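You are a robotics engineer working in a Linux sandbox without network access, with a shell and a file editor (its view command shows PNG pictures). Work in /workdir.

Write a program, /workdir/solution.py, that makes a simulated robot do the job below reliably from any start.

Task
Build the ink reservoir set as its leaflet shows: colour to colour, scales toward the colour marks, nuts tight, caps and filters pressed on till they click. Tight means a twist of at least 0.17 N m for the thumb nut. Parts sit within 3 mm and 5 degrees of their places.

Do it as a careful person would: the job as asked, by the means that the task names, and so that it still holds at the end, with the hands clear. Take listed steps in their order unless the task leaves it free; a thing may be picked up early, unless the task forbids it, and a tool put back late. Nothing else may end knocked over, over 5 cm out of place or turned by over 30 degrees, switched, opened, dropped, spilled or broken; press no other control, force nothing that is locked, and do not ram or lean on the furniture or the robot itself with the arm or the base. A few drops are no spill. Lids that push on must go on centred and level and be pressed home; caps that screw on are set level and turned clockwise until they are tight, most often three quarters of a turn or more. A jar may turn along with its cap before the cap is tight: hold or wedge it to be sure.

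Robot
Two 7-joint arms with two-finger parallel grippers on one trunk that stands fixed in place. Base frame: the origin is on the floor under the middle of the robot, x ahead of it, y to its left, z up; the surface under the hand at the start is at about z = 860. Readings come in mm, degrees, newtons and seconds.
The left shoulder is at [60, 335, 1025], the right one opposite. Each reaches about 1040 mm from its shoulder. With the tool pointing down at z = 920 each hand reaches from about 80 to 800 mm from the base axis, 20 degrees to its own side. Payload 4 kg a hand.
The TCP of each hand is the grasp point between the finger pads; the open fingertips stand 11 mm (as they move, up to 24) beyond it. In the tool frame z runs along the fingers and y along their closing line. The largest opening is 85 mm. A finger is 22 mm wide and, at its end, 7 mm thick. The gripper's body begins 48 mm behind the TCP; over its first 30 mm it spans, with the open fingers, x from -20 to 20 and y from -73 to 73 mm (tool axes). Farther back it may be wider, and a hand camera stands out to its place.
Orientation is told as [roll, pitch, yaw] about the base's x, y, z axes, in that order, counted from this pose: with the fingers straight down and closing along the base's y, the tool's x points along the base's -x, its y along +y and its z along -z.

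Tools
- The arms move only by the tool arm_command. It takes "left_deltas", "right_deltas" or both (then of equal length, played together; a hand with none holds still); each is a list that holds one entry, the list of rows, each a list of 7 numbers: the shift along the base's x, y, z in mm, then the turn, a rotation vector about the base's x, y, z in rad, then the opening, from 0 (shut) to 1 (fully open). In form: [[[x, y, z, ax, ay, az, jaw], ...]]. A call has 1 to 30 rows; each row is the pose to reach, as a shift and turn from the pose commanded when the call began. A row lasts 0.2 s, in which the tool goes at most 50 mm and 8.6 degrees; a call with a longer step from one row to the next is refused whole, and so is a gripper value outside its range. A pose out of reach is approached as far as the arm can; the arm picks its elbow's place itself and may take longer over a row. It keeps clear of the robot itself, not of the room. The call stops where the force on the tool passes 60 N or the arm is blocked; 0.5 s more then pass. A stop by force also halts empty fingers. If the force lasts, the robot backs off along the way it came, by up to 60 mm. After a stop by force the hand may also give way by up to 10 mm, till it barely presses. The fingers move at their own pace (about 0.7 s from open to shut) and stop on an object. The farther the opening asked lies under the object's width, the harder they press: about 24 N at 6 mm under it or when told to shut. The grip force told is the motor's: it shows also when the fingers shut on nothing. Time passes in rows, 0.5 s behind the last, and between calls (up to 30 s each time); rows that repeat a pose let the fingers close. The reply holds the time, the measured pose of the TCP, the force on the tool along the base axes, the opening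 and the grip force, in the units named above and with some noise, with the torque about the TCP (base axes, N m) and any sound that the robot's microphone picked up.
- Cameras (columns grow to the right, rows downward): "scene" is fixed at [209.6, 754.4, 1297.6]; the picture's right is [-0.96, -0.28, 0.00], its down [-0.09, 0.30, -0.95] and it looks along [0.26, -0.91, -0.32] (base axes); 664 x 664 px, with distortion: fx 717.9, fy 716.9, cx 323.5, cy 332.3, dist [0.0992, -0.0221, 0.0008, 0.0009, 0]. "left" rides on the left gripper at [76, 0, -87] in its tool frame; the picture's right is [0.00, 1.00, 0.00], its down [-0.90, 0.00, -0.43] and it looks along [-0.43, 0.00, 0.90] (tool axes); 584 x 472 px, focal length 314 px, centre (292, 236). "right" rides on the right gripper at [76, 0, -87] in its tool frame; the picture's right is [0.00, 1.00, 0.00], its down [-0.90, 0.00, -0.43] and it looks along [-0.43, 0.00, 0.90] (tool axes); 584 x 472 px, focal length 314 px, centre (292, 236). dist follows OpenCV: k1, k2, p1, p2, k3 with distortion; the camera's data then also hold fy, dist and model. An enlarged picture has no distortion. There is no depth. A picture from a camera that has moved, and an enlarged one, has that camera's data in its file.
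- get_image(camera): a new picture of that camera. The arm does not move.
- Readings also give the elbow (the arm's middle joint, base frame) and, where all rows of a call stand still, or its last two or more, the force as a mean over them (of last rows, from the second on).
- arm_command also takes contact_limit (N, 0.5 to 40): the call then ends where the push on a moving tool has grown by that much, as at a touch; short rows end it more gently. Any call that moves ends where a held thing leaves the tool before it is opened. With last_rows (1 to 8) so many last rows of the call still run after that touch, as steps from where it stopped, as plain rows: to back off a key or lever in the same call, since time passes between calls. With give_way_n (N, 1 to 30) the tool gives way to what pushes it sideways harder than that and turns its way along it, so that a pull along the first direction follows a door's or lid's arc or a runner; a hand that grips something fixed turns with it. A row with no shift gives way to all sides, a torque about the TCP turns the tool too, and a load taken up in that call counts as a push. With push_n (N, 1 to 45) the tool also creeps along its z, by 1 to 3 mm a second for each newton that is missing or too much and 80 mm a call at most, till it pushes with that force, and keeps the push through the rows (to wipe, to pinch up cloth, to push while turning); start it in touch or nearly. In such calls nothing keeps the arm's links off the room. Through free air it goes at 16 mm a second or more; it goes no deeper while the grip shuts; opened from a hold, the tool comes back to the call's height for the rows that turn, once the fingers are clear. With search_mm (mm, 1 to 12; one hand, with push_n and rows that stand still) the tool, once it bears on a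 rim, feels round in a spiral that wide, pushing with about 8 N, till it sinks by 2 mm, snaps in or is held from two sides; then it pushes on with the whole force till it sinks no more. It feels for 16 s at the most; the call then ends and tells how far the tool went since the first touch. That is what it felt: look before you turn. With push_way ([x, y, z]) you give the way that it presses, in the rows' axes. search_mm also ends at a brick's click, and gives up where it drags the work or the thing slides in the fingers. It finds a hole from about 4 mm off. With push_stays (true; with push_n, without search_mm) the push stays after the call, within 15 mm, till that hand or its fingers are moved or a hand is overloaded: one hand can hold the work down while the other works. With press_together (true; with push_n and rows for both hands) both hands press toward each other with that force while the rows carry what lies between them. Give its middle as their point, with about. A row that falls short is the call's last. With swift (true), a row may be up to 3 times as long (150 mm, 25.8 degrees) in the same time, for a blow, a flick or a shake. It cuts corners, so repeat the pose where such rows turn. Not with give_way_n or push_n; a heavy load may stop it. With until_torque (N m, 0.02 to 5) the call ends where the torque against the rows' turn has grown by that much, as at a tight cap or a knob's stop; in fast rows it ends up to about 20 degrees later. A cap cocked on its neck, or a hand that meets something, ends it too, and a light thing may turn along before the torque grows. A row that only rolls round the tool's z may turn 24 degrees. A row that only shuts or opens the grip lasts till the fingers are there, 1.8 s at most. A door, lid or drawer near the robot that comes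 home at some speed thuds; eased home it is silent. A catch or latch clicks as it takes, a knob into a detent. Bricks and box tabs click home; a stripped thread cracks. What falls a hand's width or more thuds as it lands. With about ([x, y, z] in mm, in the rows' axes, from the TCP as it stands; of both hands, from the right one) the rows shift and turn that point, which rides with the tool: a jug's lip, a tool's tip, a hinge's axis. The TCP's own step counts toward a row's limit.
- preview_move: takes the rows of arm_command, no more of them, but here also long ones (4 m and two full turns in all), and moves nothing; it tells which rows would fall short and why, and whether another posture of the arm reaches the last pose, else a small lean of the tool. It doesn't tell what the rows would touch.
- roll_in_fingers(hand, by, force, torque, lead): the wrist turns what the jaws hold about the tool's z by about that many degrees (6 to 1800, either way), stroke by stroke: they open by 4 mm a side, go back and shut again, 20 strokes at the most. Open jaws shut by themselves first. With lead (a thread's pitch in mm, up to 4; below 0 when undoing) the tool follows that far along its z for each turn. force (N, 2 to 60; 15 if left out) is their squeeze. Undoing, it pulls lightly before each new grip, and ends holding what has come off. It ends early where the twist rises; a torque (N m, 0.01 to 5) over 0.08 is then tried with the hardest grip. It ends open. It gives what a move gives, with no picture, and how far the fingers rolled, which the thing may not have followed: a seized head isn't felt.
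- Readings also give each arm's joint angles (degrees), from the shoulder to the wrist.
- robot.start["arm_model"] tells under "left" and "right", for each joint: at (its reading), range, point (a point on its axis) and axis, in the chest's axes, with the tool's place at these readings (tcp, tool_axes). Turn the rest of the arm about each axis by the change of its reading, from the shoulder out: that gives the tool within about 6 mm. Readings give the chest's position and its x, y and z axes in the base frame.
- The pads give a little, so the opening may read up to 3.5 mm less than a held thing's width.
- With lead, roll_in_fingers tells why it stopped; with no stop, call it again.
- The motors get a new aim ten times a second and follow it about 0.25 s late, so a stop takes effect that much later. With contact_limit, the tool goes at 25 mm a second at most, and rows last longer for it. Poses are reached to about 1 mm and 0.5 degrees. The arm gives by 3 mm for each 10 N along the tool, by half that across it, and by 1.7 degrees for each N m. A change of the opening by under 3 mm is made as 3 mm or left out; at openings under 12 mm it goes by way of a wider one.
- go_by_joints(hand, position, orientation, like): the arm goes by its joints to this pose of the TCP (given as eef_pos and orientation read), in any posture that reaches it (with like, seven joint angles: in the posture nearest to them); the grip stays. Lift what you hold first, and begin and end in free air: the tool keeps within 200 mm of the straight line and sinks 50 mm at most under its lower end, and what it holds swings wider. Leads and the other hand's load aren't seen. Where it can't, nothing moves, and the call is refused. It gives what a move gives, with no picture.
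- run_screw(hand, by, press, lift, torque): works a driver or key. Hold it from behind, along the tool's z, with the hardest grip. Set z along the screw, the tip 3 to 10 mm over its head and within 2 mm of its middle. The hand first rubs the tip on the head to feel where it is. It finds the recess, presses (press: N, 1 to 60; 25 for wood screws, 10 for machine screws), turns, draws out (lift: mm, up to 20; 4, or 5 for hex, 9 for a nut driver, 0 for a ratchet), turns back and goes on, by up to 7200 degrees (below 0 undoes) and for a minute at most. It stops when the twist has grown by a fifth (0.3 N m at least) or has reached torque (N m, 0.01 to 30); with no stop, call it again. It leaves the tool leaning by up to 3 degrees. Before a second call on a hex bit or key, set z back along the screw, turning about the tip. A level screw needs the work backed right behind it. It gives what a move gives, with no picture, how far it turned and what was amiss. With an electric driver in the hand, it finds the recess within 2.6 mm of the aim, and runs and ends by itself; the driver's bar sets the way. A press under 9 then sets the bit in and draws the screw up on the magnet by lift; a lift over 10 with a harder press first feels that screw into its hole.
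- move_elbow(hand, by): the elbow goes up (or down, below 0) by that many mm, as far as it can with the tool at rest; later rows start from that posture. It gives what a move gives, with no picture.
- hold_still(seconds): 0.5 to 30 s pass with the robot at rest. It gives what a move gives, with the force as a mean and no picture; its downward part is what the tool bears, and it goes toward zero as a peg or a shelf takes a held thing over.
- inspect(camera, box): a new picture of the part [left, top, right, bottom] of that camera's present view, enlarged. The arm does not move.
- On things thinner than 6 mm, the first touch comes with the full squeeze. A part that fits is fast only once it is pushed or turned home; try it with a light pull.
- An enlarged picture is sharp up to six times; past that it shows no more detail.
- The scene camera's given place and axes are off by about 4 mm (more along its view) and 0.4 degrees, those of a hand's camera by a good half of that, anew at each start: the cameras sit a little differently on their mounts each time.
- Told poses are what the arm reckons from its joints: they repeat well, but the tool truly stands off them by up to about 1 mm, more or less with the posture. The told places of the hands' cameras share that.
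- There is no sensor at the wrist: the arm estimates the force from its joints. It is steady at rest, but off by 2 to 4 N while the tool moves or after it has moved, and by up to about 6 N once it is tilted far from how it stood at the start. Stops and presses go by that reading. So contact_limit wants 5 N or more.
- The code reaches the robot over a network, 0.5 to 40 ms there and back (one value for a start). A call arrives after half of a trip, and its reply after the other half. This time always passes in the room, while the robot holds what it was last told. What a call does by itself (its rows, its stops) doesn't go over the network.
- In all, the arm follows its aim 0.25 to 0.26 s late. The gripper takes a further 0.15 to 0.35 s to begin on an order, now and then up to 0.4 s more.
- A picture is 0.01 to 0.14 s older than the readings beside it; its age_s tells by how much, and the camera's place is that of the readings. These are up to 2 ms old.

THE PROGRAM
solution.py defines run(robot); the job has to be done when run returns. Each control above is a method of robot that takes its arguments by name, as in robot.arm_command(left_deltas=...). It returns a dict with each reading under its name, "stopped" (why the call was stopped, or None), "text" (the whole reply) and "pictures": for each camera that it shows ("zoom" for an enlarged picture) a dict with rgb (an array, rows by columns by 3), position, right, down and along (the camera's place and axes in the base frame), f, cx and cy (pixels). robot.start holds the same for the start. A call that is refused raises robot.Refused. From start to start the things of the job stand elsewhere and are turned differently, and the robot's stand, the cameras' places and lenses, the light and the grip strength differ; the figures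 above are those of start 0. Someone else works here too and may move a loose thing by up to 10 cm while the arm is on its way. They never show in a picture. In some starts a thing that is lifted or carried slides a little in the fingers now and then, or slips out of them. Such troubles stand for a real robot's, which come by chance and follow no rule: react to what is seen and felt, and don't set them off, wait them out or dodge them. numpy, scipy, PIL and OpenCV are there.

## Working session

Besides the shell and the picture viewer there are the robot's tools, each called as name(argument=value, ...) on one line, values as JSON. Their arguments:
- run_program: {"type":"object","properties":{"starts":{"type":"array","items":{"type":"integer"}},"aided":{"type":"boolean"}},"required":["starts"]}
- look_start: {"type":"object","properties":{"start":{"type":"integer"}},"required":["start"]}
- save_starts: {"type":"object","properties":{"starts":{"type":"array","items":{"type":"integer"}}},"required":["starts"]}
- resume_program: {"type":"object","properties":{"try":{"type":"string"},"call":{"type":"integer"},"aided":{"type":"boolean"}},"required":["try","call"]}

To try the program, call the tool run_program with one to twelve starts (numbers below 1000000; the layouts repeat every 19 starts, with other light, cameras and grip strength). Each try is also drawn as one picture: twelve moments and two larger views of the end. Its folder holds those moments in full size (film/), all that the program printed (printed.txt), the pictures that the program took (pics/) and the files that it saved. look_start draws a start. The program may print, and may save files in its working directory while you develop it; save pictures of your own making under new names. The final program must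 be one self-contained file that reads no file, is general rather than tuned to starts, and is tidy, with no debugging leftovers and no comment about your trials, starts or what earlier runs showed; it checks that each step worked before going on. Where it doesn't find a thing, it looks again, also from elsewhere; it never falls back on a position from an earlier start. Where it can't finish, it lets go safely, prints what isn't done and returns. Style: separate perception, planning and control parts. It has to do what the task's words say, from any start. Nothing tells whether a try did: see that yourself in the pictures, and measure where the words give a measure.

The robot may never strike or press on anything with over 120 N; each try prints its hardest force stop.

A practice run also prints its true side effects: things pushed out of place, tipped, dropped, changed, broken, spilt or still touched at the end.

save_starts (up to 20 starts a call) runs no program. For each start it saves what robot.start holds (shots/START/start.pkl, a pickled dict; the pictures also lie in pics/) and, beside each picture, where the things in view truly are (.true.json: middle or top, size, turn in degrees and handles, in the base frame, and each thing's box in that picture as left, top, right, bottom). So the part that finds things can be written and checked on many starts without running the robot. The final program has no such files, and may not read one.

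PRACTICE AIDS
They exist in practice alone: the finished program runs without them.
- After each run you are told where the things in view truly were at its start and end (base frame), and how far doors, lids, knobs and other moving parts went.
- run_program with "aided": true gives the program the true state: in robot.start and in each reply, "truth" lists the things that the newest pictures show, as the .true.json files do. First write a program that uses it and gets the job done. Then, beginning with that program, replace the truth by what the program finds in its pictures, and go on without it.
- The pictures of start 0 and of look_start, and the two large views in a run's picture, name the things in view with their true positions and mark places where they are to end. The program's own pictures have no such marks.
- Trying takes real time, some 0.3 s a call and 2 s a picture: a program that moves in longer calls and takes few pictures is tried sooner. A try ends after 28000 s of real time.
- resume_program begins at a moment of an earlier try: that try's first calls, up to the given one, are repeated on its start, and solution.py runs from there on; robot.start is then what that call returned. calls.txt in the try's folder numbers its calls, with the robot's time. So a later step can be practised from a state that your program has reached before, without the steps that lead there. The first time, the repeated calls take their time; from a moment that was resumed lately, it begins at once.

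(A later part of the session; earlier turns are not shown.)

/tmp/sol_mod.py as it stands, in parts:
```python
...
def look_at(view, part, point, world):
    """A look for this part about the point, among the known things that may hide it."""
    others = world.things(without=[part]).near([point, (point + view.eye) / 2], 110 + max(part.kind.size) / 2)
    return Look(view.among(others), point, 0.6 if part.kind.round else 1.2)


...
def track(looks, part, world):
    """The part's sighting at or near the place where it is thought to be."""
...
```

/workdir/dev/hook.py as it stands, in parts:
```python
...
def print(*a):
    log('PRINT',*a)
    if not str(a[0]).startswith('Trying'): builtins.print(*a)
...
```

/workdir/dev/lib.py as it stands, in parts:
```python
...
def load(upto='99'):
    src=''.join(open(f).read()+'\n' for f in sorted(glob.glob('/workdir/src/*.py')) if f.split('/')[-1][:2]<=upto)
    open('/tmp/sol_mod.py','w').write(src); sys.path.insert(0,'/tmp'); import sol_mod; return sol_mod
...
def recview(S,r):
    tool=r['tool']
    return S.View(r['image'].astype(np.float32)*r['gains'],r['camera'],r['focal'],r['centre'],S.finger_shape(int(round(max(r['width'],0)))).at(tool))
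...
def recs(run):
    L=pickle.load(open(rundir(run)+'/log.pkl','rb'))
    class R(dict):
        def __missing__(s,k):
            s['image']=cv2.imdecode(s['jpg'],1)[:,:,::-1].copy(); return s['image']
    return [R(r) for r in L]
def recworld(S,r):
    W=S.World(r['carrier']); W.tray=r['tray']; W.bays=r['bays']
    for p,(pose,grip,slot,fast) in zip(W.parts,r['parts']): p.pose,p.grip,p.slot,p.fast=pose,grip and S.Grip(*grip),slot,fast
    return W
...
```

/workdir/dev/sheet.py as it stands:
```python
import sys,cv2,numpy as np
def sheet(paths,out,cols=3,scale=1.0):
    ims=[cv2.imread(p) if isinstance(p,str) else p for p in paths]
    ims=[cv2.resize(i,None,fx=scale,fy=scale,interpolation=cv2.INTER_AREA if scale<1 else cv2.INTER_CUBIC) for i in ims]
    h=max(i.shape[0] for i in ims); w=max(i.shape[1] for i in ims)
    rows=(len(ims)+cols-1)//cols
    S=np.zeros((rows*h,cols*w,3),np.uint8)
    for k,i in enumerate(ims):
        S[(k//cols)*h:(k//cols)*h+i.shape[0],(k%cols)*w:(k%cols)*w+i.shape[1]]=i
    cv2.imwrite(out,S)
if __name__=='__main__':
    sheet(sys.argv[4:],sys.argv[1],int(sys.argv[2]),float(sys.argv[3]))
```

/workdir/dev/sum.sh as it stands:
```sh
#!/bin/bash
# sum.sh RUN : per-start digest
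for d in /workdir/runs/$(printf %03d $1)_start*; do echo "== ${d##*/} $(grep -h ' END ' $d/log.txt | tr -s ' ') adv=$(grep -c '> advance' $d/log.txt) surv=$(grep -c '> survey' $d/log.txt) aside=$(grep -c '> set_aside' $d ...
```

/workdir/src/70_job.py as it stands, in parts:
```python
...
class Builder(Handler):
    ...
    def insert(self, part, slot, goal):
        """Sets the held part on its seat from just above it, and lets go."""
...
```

run_program(starts=[3,4,5,6,10,11,12,13,15,16,17,18], aided=true)

```text
start 3: the program ran to its end; ended at 3392 s after 1866 calls; force stops 0; side effects: none; picture: runs/025_start3/film.png
truly, at the start (base frame, mm): port seal middle [691.0, 212.0, 865.0], turned -170.0 degrees; black reservoir middle [626.0, 131.0, 910.0], turned -75.0 degrees; port seal middle [506.0, 146.0, 871.0], turned -28.0 degrees; blue reservoir middle [516.0, 90.0, 910.0], turned 99.0 degrees; port seal middle [439.0, 202.0, 871.0], turned 7.0 degrees; pink reservoir middle [616.0, 215.0, 910.0], turned -88.0 degrees; port seal middle [559.0, 212.0, 871.0], turned 17.0 degrees; yellow reservoir middle [506.0, 215.0, 910.0], turned -84.0 degrees; strap bar middle [461.0, -50.0, 878.0], turned -90.0 degrees; thumb nut middle [533.0, -172.0, 873.0], turned -76.0 degrees; thumb nut middle [401.0, -238.0, 867.0], turned -109.0 degrees; black filler cap middle [703.0, -22.0, 867.0], turned 94.0 degrees; blue filler cap middle [654.0, -218.0, 873.0], turned -62.0 degrees; pink filler cap middle [450.0, -215.0, 873.0], turned 87.0 degrees; yellow filler cap middle [600.0, -290.0, 873.0], turned 57.0 degrees; black vent filter middle [495.0, -11.0, 876.0], turned 27.0 degrees
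truly, at the end (base frame, mm): black reservoir middle [605.0, 24.0, 915.0], turned -90.0 degrees; blue reservoir middle [605.0, -26.0, 915.0], turned -90.0 degrees; pink reservoir middle [605.0, -75.0, 915.0], turned -90.0 degrees; yellow reservoir middle [605.0, -125.0, 915.0], turned -90.0 degrees; strap bar middle [609.0, -51.0, 947.0], turned -90.0 degrees; thumb nut middle [609.0, -166.0, 958.0], turned 121.0 degrees; thumb nut middle [609.0, 66.0, 958.0], turned -136.0 degrees; black filler cap middle [588.0, 24.0, 950.0], turned -57.0 degrees; blue filler cap middle [589.0, -26.0, 950.0], turned -47.0 degrees; pink filler cap middle [589.0, -75.0, 950.0], turned 87.0 degrees; yellow filler cap middle [589.0, -125.0, 950.0], turned 59.0 degrees; black vent filter middle [608.0, 36.0, 960.0], turned 44.0 degrees; blue vent filter middle [625.0, -26.0, 962.0], turned 26.0 degrees; pink vent filter middle [625.0, -75.0, 962.0], turned -72.0 degrees; yellow vent filter middle [625.0, -125.0, 962.0], turned 164.0 degrees; folded teal t-shirt middle [561.0, -494.0, 891.0], turned -89.0 degrees
Giving up: a vent filter will not go to its place.
Not done: 1 x vent filter.

start 4: the program ran to its end; ended at 2004 s after 893 calls; force stops 0; side effects: none; picture: runs/025_start4/film.png
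truly, at the start (base frame, mm): port seal middle [688.0, 230.0, 865.0], turned 102.0 degrees; black reservoir middle [591.0, 140.0, 910.0], turned 18.0 degrees; port seal middle [441.0, -320.0, 871.0], turned 11.0 degrees; blue reservoir middle [466.0, 138.0, 910.0], turned -144.0 degrees; port seal middle [689.0, -136.0, 865.0], turned -17.0 degrees; pink reservoir middle [616.0, 215.0, 910.0], turned -88.0 degrees; port seal middle [402.0, -95.0, 865.0], turned -129.0 degrees; yellow reservoir middle [506.0, 215.0, 910.0], turned -84.0 degrees; strap bar middle [461.0, -50.0, 878.0], turned -90.0 degrees; thumb nut middle [528.0, -71.0, 873.0], turned 49.0 degrees; thumb nut middle [606.0, -347.0, 873.0], turned -111.0 degrees; black filler cap middle [548.0, -273.0, 873.0], turned 76.0 degrees; blue filler cap middle [639.0, -207.0, 873.0], turned 47.0 degrees; pink filler cap middle [699.0, -177.0, 867.0], turned -112.0 degrees; yellow filler cap middle [527.0, -187.0, 873.0], turned 83.0 degrees; black vent filter middle [497.0, -264.0, 876.0], turned 77.0 degrees
truly, at the end (base frame, mm): black reservoir middle [605.0, 25.0, 915.0], turned -90.0 degrees; blue reservoir middle [604.0, -25.0, 915.0], turned -90.0 degrees; pink reservoir middle [604.0, -74.0, 915.0], turned -90.0 degrees; port seal middle [604.0, 25.0, 876.0], turned -52.0 degrees; yellow reservoir middle [604.0, -125.0, 915.0], turned -90.0 degrees; strap bar middle [609.0, -49.0, 947.0], turned 90.0 degrees; thumb nut middle [607.0, -166.0, 958.0], turned -114.0 degrees; thumb nut middle [608.0, 66.0, 958.0], turned -51.0 degrees; black filler cap middle [588.0, 26.0, 950.0], turned 76.0 degrees; blue filler cap middle [588.0, -25.0, 950.0], turned -43.0 degrees; pink filler cap middle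 [699.0, -177.0, 867.0], turned -112.0 degrees; yellow filler cap middle [588.0, -125.0, 950.0], turned 83.0 degrees; black vent filter middle [497.0, -264.0, 876.0], turned 77.0 degrees; blue vent filter middle [405.0, -151.0, 870.0], turned -18.0 degrees; pink vent filter middle [407.0, -45.0, 870.0], turned 131.0 degrees; yellow vent filter middle [402.0, -347.0, 870.0], turned 81.0 degrees
Giving up: a filler cap will not go to its place.
Not done: 1 x filler cap.
Not done: 4 x vent filter.

start 5: the program ran to its end; ended at 1552 s after 896 calls; force stops 0; side effects: none; picture: runs/025_start5/film.png
truly, at the start (base frame, mm): port seal middle [405.0, 203.0, 865.0], turned -101.0 degrees; black reservoir middle [616.0, 135.0, 910.0], turned -96.0 degrees; port seal middle [522.0, -145.0, 871.0], turned 18.0 degrees; blue reservoir middle [517.0, 76.0, 910.0], turned -172.0 degrees; port seal middle [599.0, -247.0, 871.0], turned -33.0 degrees; pink reservoir middle [616.0, 215.0, 910.0], turned -88.0 degrees; port seal middle [452.0, 120.0, 871.0], turned 11.0 degrees; yellow reservoir middle [525.0, 192.0, 910.0], turned -43.0 degrees; strap bar middle [461.0, -50.0, 878.0], turned -90.0 degrees; thumb nut middle [658.0, -336.0, 873.0], turned -3.0 degrees; thumb nut middle [551.0, -238.0, 873.0], turned -23.0 degrees; black filler cap middle [537.0, -321.0, 873.0], turned 31.0 degrees; blue filler cap middle [498.0, -24.0, 873.0], turned 98.0 degrees; pink filler cap middle [436.0, -332.0, 873.0], turned -104.0 degrees; yellow filler cap middle [596.0, -303.0, 873.0], turned -173.0 degrees; black vent filter middle [478.0, -297.0, 876.0], turned 130.0 degrees
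truly, at the end (base frame, mm): port seal middle [604.0, 25.0, 876.0], turned 164.0 degrees; black reservoir middle [605.0, 25.0, 915.0], turned -90.0 degrees; blue reservoir middle [605.0, -25.0, 915.0], turned -90.0 degrees; pink reservoir middle [604.0, -74.0, 915.0], turned -90.0 degrees; yellow reservoir middle [604.0, -125.0, 915.0], turned -90.0 degrees; strap bar middle [608.0, -51.0, 947.0], turned -90.0 degrees; thumb nut middle [608.0, 66.0, 958.0], turned 18.0 degrees; thumb nut middle [608.0, -166.0, 958.0], turned -47.0 degrees; black filler cap middle [588.0, 25.0, 950.0], turned 31.0 degrees; blue filler cap middle [588.0, -25.0, 950.0], turned 99.0 degrees; pink filler cap middle [588.0, -74.0, 950.0], turned -101.0 degrees; yellow filler cap middle [588.0, -125.0, 950.0], turned 157.0 degrees; black vent filter middle [625.0, 25.0, 962.0], turned 129.0 degrees; blue vent filter middle [625.0, -25.0, 962.0], turned 171.0 degrees; pink vent filter middle [624.0, -74.0, 962.0], turned 96.0 degrees; yellow vent filter middle [624.0, -125.0, 962.0], turned 180.0 degrees

start 6: the simulator could not run this start; take another

start 10: the program ran to its end; ended at 4121 s after 2208 calls; force stops 0; side effects: none; picture: runs/025_start10/film.png
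truly, at the start (base frame, mm): port seal middle [401.0, -145.0, 865.0], turned -81.0 degrees; black reservoir middle [612.0, 148.0, 910.0], turned 0.0 degrees; port seal middle [657.0, 117.0, 871.0], turned -35.0 degrees; blue reservoir middle [490.0, 142.0, 910.0], turned 113.0 degrees; port seal middle [402.0, 74.0, 865.0], turned -2.0 degrees; pink reservoir middle [616.0, 215.0, 910.0], turned -88.0 degrees; port seal middle [688.0, -132.0, 865.0], turned -61.0 degrees; yellow reservoir middle [506.0, 215.0, 910.0], turned -84.0 degrees; strap bar middle [461.0, -50.0, 878.0], turned -90.0 degrees; thumb nut middle [587.0, -209.0, 873.0], turned 114.0 degrees; thumb nut middle [523.0, -87.0, 873.0], turned 138.0 degrees; black filler cap middle [464.0, -234.0, 873.0], turned -100.0 degrees; blue filler cap middle [647.0, -314.0, 873.0], turned -134.0 degrees; pink filler cap middle [533.0, -197.0, 873.0], turned 145.0 degrees; yellow filler cap middle [477.0, -329.0, 873.0], turned 116.0 degrees; black vent filter middle [403.0, -371.0, 870.0], turned 120.0 degrees
truly, at the end (base frame, mm): port seal middle [604.0, -23.0, 886.0], turned -167.0 degrees; black reservoir middle [612.0, 148.0, 910.0], turned 0.0 degrees; port seal middle [604.0, -74.0, 876.0], turned -126.0 degrees; blue reservoir middle [490.0, 142.0, 910.0], turned 113.0 degrees; port seal middle [604.0, 25.0, 876.0], turned -90.0 degrees; pink reservoir middle [616.0, 215.0, 910.0], turned -88.0 degrees; port seal middle [604.0, -24.0, 876.0], turned 29.0 degrees; yellow reservoir middle [506.0, 215.0, 910.0], turned -84.0 degrees; strap bar middle [461.0, -50.0, 878.0], turned -90.0 degrees; thumb nut middle [587.0, -209.0, 873.0], turned 114.0 degrees; thumb nut middle [523.0, -87.0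, 873.0], turned 138.0 degrees; black filler cap middle [464.0, -234.0, 873.0], turned -100.0 degrees; blue filler cap middle [647.0, -314.0, 873.0], turned -134.0 degrees; pink filler cap middle [533.0, -197.0, 873.0], turned 145.0 degrees; yellow filler cap middle [477.0, -329.0, 873.0], turned 116.0 degrees; black vent filter middle [403.0, -371.0, 870.0], turned 120.0 degrees
Giving up: a port seal will not go to its place.
Not done: 1 x port seal.
Not done: 4 x reservoir.
Not done: 1 x strap bar.
Not done: 2 x thumb nut.
Not done: 4 x filler cap.
Not done: 4 x vent filter.

start 11: the program did not end by itself; ended at 110 s after 93 calls; force stops 0; side effects: none; picture: runs/025_start11/film.png
truly, at the start (base frame, mm): port seal middle [643.0, -239.0, 871.0], turned -52.0 degrees; black reservoir middle [518.0, -127.0, 910.0], turned -107.0 degrees; port seal middle [687.0, 29.0, 865.0], turned -39.0 degrees; blue reservoir middle [498.0, 148.0, 910.0], turned 2.0 degrees; port seal middle [688.0, -83.0, 865.0], turned 51.0 degrees; pink reservoir middle [616.0, 215.0, 910.0], turned -88.0 degrees; port seal middle [542.0, 159.0, 871.0], turned 66.0 degrees; yellow reservoir middle [692.0, 119.0, 904.0], turned -180.0 degrees; strap bar middle [461.0, -50.0, 878.0], turned -90.0 degrees; thumb nut middle [650.0, -291.0, 873.0], turned 92.0 degrees; thumb nut middle [510.0, -215.0, 873.0], turned 151.0 degrees; black filler cap middle [455.0, -326.0, 873.0], turned -123.0 degrees; blue filler cap middle [505.0, 78.0, 873.0], turned 142.0 degrees; pink filler cap middle [585.0, -215.0, 873.0], turned 68.0 degrees; yellow filler cap middle [404.0, -265.0, 867.0], turned -18.0 degrees; black vent filter middle [451.0, -278.0, 876.0],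 turned 175.0 degrees
truly, at the end (base frame, mm): port seal middle [643.0, -239.0, 871.0], turned -52.0 degrees; black reservoir middle [518.0, -127.0, 910.0], turned -107.0 degrees; port seal middle [687.0, 29.0, 865.0], turned -39.0 degrees; blue reservoir middle [498.0, 148.0, 910.0], turned 2.0 degrees; port seal middle [688.0, -83.0, 865.0], turned 51.0 degrees; pink reservoir middle [616.0, 215.0, 910.0], turned -88.0 degrees; port seal middle [542.0, 159.0, 871.0], turned 66.0 degrees; yellow reservoir middle [692.0, 119.0, 904.0], turned -180.0 degrees; strap bar middle [461.0, -50.0, 878.0], turned -90.0 degrees; thumb nut middle [650.0, -291.0, 873.0], turned 92.0 degrees; thumb nut middle [510.0, -215.0, 873.0], turned 151.0 degrees; black filler cap middle [455.0, -326.0, 873.0], turned -123.0 degrees; blue filler cap middle [505.0, 78.0, 873.0], turned 142.0 degrees; pink filler cap middle [585.0, -215.0, 873.0], turned 68.0 degrees; yellow filler cap middle [404.0, -265.0, 867.0], turned -18.0 degrees; black vent filter middle [451.0, -278.0, 876.0], turned 175.0 degrees

start 12: the program did not end by itself; ended at 120 s after 87 calls; force stops 0; side effects: none; picture: runs/025_start12/film.png
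truly, at the start (base frame, mm): port seal middle [741.0, 14.0, 865.0], turned -133.0 degrees; black reservoir middle [626.0, 26.0, 910.0], turned 153.0 degrees; port seal middle [494.0, 146.0, 871.0], turned 123.0 degrees; blue reservoir middle [526.0, 28.0, 910.0], turned 44.0 degrees; port seal middle [731.0, -447.0, 868.0], turned -36.0 degrees; pink reservoir middle [666.0, 115.0, 910.0], turned -88.0 degrees; port seal middle [452.0, -350.0, 865.0], turned 77.0 degrees; yellow reservoir middle [556.0, 115.0, 910.0], turned -84.0 degrees; strap bar middle [511.0, -150.0, 878.0], turned -90.0 degrees; thumb nut middle [740.0, -82.0, 867.0], turned 1.0 degrees; thumb nut middle [451.0, -123.0, 867.0], turned -109.0 degrees; black filler cap middle [592.0, -422.0, 873.0], turned -92.0 degrees; blue filler cap middle [572.0, -286.0, 873.0], turned 89.0 degrees; pink filler cap middle [704.0, -315.0, 873.0], turned -95.0 degrees; yellow filler cap middle [534.0, -350.0, 873.0], turned -13.0 degrees; black vent filter middle [573.0, -253.0, 876.0], turned -97.0 degrees
truly, at the end (base frame, mm): port seal middle [741.0, 14.0, 865.0], turned -133.0 degrees; black reservoir middle [626.0, 26.0, 910.0], turned 153.0 degrees; port seal middle [494.0, 146.0, 871.0], turned 123.0 degrees; blue reservoir middle [526.0, 28.0, 910.0], turned 44.0 degrees; port seal middle [731.0, -447.0, 868.0], turned -36.0 degrees; pink reservoir middle [666.0, 115.0, 910.0], turned -88.0 degrees; port seal middle [452.0, -350.0, 865.0], turned 77.0 degrees; yellow reservoir middle [556.0, 115.0, 910.0], turned -84.0 degrees; strap bar middle [511.0, -150.0, 878.0], turned -90.0 degrees; thumb nut middle [740.0, -82.0, 867.0], turned 1.0 degrees; thumb nut middle [451.0, -123.0, 867.0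], turned -109.0 degrees; black filler cap middle [592.0, -422.0, 873.0], turned -92.0 degrees; blue filler cap middle [572.0, -286.0, 873.0], turned 89.0 degrees; pink filler cap middle [704.0, -315.0, 873.0], turned -95.0 degrees; yellow filler cap middle [534.0, -350.0, 873.0], turned -13.0 degrees; black vent filter middle [573.0, -253.0, 876.0], turned -97.0 degrees

start 13: the program ran to its end; ended at 1998 s after 962 calls; force stops 0; side effects: none; picture: runs/025_start13/film.png
truly, at the start (base frame, mm): black reservoir middle [666.0, 85.0, 910.0], turned -96.0 degrees; port seal middle [549.0, 25.0, 871.0], turned 119.0 degrees; blue reservoir middle [556.0, 85.0, 910.0], turned -92.0 degrees; port seal middle [514.0, -304.0, 871.0], turned -75.0 degrees; pink reservoir middle [666.0, 165.0, 910.0], turned -88.0 degrees; port seal middle [487.0, -362.0, 871.0], turned -104.0 degrees; yellow reservoir middle [517.0, 161.0, 910.0], turned -61.0 degrees; strap bar middle [511.0, -100.0, 878.0], turned -90.0 degrees; thumb nut middle [631.0, -371.0, 873.0], turned -30.0 degrees; thumb nut middle [554.0, -382.0, 873.0], turned -36.0 degrees; black filler cap middle [700.0, -301.0, 873.0], turned 178.0 degrees; blue filler cap middle [569.0, -33.0, 873.0], turned 2.0 degrees; pink filler cap middle [735.0, -232.0, 867.0], turned -123.0 degrees; yellow filler cap middle [701.0, -394.0, 873.0], turned 20.0 degrees; black vent filter middle [465.0, -272.0, 870.0], turned -134.0 degrees; blue vent filter middle [454.0, -135.0, 870.0], turned 101.0 degrees
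truly, at the end (base frame, mm): black reservoir middle [655.0, -25.0, 915.0], turned -90.0 degrees; blue reservoir middle [654.0, -74.0, 915.0], turned -90.0 degrees; pink reservoir middle [655.0, -124.0, 915.0], turned -90.0 degrees; yellow reservoir middle [655.0, -175.0, 915.0], turned -90.0 degrees; strap bar middle [658.0, -100.0, 947.0], turned -90.0 degrees; thumb nut middle [658.0, 16.0, 958.0], turned -44.0 degrees; thumb nut middle [658.0, -216.0, 958.0], turned -94.0 degrees; black filler cap middle [639.0, -25.0, 950.0], turned -167.0 degrees; blue filler cap middle [637.0, -74.0, 950.0], turned -15.0 degrees; pink filler cap middle [735.0, -232.0, 867.0], turned -123.0 degrees; yellow filler cap middle [638.0, -175.0, 950.0], turned 19.0 degrees; black vent filter middle [464.0, -272.0, 870.0], turned -135.0 degrees; blue vent filter middle [454.0, -135.0, 870.0], turned 101.0 degrees; pink vent filter middle [577.0, -182.0, 876.0], turned -5.0 degrees; yellow vent filter middle [451.0, -98.0, 870.0], turned -108.0 degrees; folded teal t-shirt middle [611.0, -544.0, 891.0], turned -89.0 degrees
Giving up: a filler cap will not go to its place.
Not done: 1 x filler cap.
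Not done: 4 x vent filter.

start 15: the simulator could not run this start; take another

start 16: the simulator could not run this start; take another

start 17: the program ran to its end; ended at 3648 s after 1860 calls; force stops 0; side effects: none; picture: runs/025_start17/film.png
truly, at the start (base frame, mm): port seal middle [438.0, 141.0, 871.0], turned 179.0 degrees; black reservoir middle [616.0, 135.0, 910.0], turned -96.0 degrees; port seal middle [409.0, 84.0, 865.0], turned -39.0 degrees; blue reservoir middle [506.0, 135.0, 910.0], turned -92.0 degrees; port seal middle [521.0, 52.0, 871.0], turned 7.0 degrees; pink reservoir middle [635.0, 221.0, 910.0], turned -96.0 degrees; port seal middle [436.0, -252.0, 871.0], turned -107.0 degrees; yellow reservoir middle [506.0, 215.0, 910.0], turned -84.0 degrees; strap bar middle [461.0, -50.0, 878.0], turned -90.0 degrees; thumb nut middle [689.0, -333.0, 867.0], turned -19.0 degrees; thumb nut middle [452.0, -342.0, 873.0], turned -150.0 degrees; black filler cap middle [378.0, -20.0, 867.0], turned 94.0 degrees; blue filler cap middle [687.0, -281.0, 867.0], turned 47.0 degrees; pink filler cap middle [688.0, -96.0, 867.0], turned -111.0 degrees; yellow filler cap middle [653.0, -221.0, 873.0], turned -154.0 degrees; black vent filter middle [499.0, -164.0, 876.0], turned -112.0 degrees
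truly, at the end (base frame, mm): black reservoir middle [605.0, 26.0, 915.0], turned -90.0 degrees; blue reservoir middle [605.0, -23.0, 915.0], turned -90.0 degrees; pink reservoir middle [605.0, -73.0, 915.0], turned -90.0 degrees; yellow reservoir middle [605.0, -124.0, 915.0], turned -90.0 degrees; strap bar middle [609.0, -48.0, 947.0], turned -90.0 degrees; thumb nut middle [609.0, 67.0, 958.0], turned -28.0 degrees; thumb nut middle [609.0, -165.0, 958.0], turned 144.0 degrees; black filler cap middle [353.0, 41.0, 867.0], turned 145.0 degrees; blue filler cap middle [589.0, -23.0, 950.0], turned 46.0 degrees; pink filler cap middle [589.0, -73.0, 950.0], turned -110.0 degrees; yellow filler cap middle [588.0, -124.0, 950.0], turned -137.0 degrees; black vent filter middle [499.0, -164.0, 876.0], turned -112.0 degrees; blue vent filter middle [402.0, -162.0, 870.0], turned 126.0 degrees; pink vent filter middle [506.0, -265.0, 876.0], turned 43.0 degrees; yellow vent filter middle [629.0, -321.0, 876.0], turned 151.0 degrees; folded teal t-shirt middle [561.0, -494.0, 891.0], turned -89.0 degrees
Giving up: a filler cap will not go to its place.
Not done: 1 x filler cap.
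Not done: 4 x vent filter.

start 18: the program ran to its end; ended at 1662 s after 919 calls; force stops 0; side effects: none; picture: runs/025_start18/film.png
truly, at the start (base frame, mm): port seal middle [691.0, 171.0, 865.0], turned 26.0 degrees; black reservoir middle [616.0, 135.0, 910.0], turned -96.0 degrees; port seal middle [445.0, 229.0, 871.0], turned -11.0 degrees; blue reservoir middle [511.0, 82.0, 910.0], turned 6.0 degrees; port seal middle [435.0, 147.0, 871.0], turned -74.0 degrees; pink reservoir middle [592.0, 205.0, 910.0], turned 69.0 degrees; port seal middle [534.0, -62.0, 871.0], turned 42.0 degrees; yellow reservoir middle [506.0, 215.0, 910.0], turned -84.0 degrees; strap bar middle [461.0, -50.0, 878.0], turned -90.0 degrees; thumb nut middle [638.0, -299.0, 873.0], turned 49.0 degrees; thumb nut middle [571.0, -219.0, 873.0], turned -152.0 degrees; black filler cap middle [405.0, -374.0, 867.0], turned -176.0 degrees; blue filler cap middle [405.0, -175.0, 867.0], turned -67.0 degrees; pink filler cap middle [616.0, -247.0, 873.0], turned 17.0 degrees; yellow filler cap middle [543.0, -338.0, 873.0], turned 151.0 degrees; black vent filter middle [467.0, -331.0, 876.0], turned -54.0 degrees
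truly, at the end (base frame, mm): black reservoir middle [605.0, 26.0, 915.0], turned -90.0 degrees; blue reservoir middle [604.0, -24.0, 915.0], turned -90.0 degrees; pink reservoir middle [604.0, -75.0, 915.0], turned -90.0 degrees; yellow reservoir middle [604.0, -124.0, 915.0], turned -90.0 degrees; strap bar middle [607.0, -49.0, 947.0], turned -90.0 degrees; thumb nut middle [608.0, 66.0, 958.0], turned 41.0 degrees; thumb nut middle [608.0, -166.0, 958.0], turned -172.0 degrees; black filler cap middle [588.0, 26.0, 950.0], turned -72.0 degrees; blue filler cap middle [588.0, -24.0, 950.0], turned -67.0 degrees; pink filler cap middle [588.0, -75.0, 950.0], turned 47.0 degrees; yellow filler cap middle [588.0, -124.0, 950.0], turned -117.0 degrees; black vent filter middle [625.0, 25.0, 962.0], turned -55.0 degrees; blue vent filter middle [624.0, -24.0, 962.0], turned -140.0 degrees; pink vent filter middle [624.0, -75.0, 962.0], turned 12.0 degrees; yellow vent filter middle [624.0, -124.0, 962.0], turned 31.0 degrees; folded teal t-shirt middle [561.0, -494.0, 891.0], turned -89.0 degrees
```

```bash
cd /workdir; dev/sum.sh 25 7
```

```text
== 025_start10 2208 4120 END real 3930 s adv=30 surv=27 aside=0 press=0
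     26 PRINT Trying again: a port seal is not to be found.
      1 PRINT Trying again: the port seal has slipped in the fingers.
      1 PRINT Not done: 4 x vent filter.
      1 PRINT Not done: 4 x reservoir.
      1 PRINT Not done: 4 x filler cap.
      1 PRINT Not done: 2 x thumb nut.
      1 PRINT Not done: 1 x strap bar.
== 025_start11  adv=0 surv=1 aside=0 press=0
== 025_start12  adv=0 surv=1 aside=0 press=0
== 025_start13  962 1998 END real 2906 s adv=43 surv=2 aside=28 press=0
     27 PRINT Trying again: there is no way to take the pink filler cap.
      1 STOP stopped in row 5 (right hand): it sank and bears again, or is held from two sides
      1 STOP stopped in row 1 (right hand): the held thing left the tool
      1 PRINT Trying again: the port seal has slipped in the fingers.
      1 PRINT Not done: 4 x vent filter.
      1 PRINT Not done: 1 x filler cap.
      1 PRINT Giving up: a filler cap will not go to its place.
== 025_start15  adv=2 surv=1 aside=0 press=0
== 025_start16  adv=0 surv=1 aside=0 press=0
== 025_start17 1860 3648 END real 5064 s adv=41 surv=7 aside=6 press=0
     15 PRINT Trying again: the black filler cap does not go on.
      1 PRINT Not done: 4 x vent filter.
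      1 PRINT Not done: 1 x filler cap.
      1 PRINT Giving up: a filler cap will not go to its place.
== 025_start18  919 1662 END real 2544 s adv=19 surv=1 aside=0 press=0
      2 STOP stopped in row 5 (left hand): it sank and bears again, or is held from two sides
      1 STOP stopped in row 5 (right hand): it sank and bears again, or is held from two sides
== 025_start3 1866 3392 END real 4245 s adv=50 surv=5 aside=28 press=1
     24 PRINT Trying again: there is no way to take the black vent filter.
      3 PRINT Trying again: there is no way to take the black filler cap.
      2 STOP stopped in row 5 (right hand): it sank and bears again, or is held from two sides
      2 STOP stopped in row 5 (left hand): it sank and bears again, or is held from two sides
      1 PRINT Trying again: the black vent filter is not on its seat.
      1 PRINT Trying again: a vent filter is not to be found.
      1 PRINT Not done: 1 x vent filter.
== 025_start4  893 2004 END real 2930 s adv=42 surv=1 aside=27 press=0
     27 PRINT Trying again: there is no way to take the pink filler cap.
      1 STOP stopped in row 1 (right hand): the held thing left the tool
      1 PRINT Trying again: the port seal cannot be set down as it is held.
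      1 PRINT Not done: 4 x vent filter.
      1 PRINT Not done: 1 x filler cap.
      1 PRINT Giving up: a filler cap will not go to its place.
== 025_start5  896 1552 END real 2381 s adv=20 surv=1 aside=0 press=0
      1 STOP stopped in row 5 (right hand): it sank and bears again, or is held from two sides
      1 STOP stopped in row 1 (right hand): the held thing left the tool
== 025_start6  adv=0 surv=1 aside=0 press=0
```

```bash
cd /workdir; for s in 6 11 12 15 16; do echo "== $s: $(ls runs/025_start$s | tr '\n' ' ')"; tail -n 2 runs/025_start$s/log.txt | cut -c1-150; tail -n 3 runs/025_start$s/printed.txt 2>/dev/null| cut -c1-200; stat -c '%y' runs/025_start$s/log.txt; done; dmesg 2>/dev/null | tail -n 5; du -sh runs; python3 - <<'EOF'
import sys,resource; sys.path.insert(0,'/workdir/dev')
from lib import *
S=load('40'); L=recs('25.5'); m=lambda:resource.getrusage(resource.RUSAGE_SELF).ru_maxrss/1e3
print(m()); keep=[]
for i,r in enumerate(L[:110]):
    if r['stack'] and r['stack'][-1]=='check':
        W=recworld(S,r); p=min((p for p in W.parts if p.pose is not None),key=lambda p:np.linalg.norm(p.middle-r['args'][0]))
        look=S.look_at(recview(S,r),p,p.middle,W); S.track([look],p,W); keep.append(look); del r['image']
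        if len(keep)%6==0: print(len(keep),p,m(),look.layers.shape,list(look.padded))
EOF
```

```text
== 6: log.txt pics printed.txt solution.py 
  91  103    identify [490.3, 280.6, 875.0] -> None  #55 
  92  103    identify [696.8, 239.5, 875.0] -> None  #56 
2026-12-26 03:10:16.030272505 +0000
== 11: calls.txt film film.png log.txt pics printed.txt solution.py 
  91  109    check port seal -> True [542.5, 159.9, 866.1]^0.0 n2 err[0.5, 0.9, 0.0] tilt0 #53 
  92  109    check port seal -> True [687.4, 29.1, 860.1]^0.0 n2 err[0.4, 0.1, 0.0] tilt0 #54 
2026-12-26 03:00:48.802297978 +0000
== 12: calls.txt film film.png log.txt pics printed.txt solution.py 
  85  115    identify [561.2, 108.6, 905.9] -> None yellow reservoir [553.8, 115.8, 865.5]^0.0 err[-2.2, 0.8, -0.6] tilt0 #43 (8.3s)
  86  115    identify [528.9, 28.9, 905.9] -> None blue reservoir [524.2, 29.1, 865.5]^0.0 err[-1.8, 1.1, -0.6] tilt0 #44 (9.8s)
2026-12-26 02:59:38.798301122 +0000
== 15: log.txt pics printed.txt solution.py 
 117  158    see_seated port seal -> S0.93 [602.9, 25.7, 871.1]^0.0 err[-1.1, 0.7, 0.1] tilt0 #57 
 117  158  > advance port seal [blue,pink,yellow]
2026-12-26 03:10:20.498272304 +0000
== 16: log.txt pics printed.txt solution.py 
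  88  115    identify [628.1, 78.2, 906.3] -> None blue reservoir [632.1, 79.1, 865.9]^0.0 err[2.1, 1.1, -0.1] tilt0 #44 (6.8s)
  89  115    identify [761.8, 182.1, 906.3] -> None  #45 (553.3s)
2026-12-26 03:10:07.534272886 +0000
3.2G	runs
112.996
6 port seal 168.78 (16, 113, 140) [6, 0]
12 port seal 210.124 (16, 103, 127) [6, 0, 20]
18 black reservoir 268.268 (16, 105, 130) [3, 0, 10]
24 yellow reservoir 330.04 (16, 105, 130) [3, 0, 10]
```

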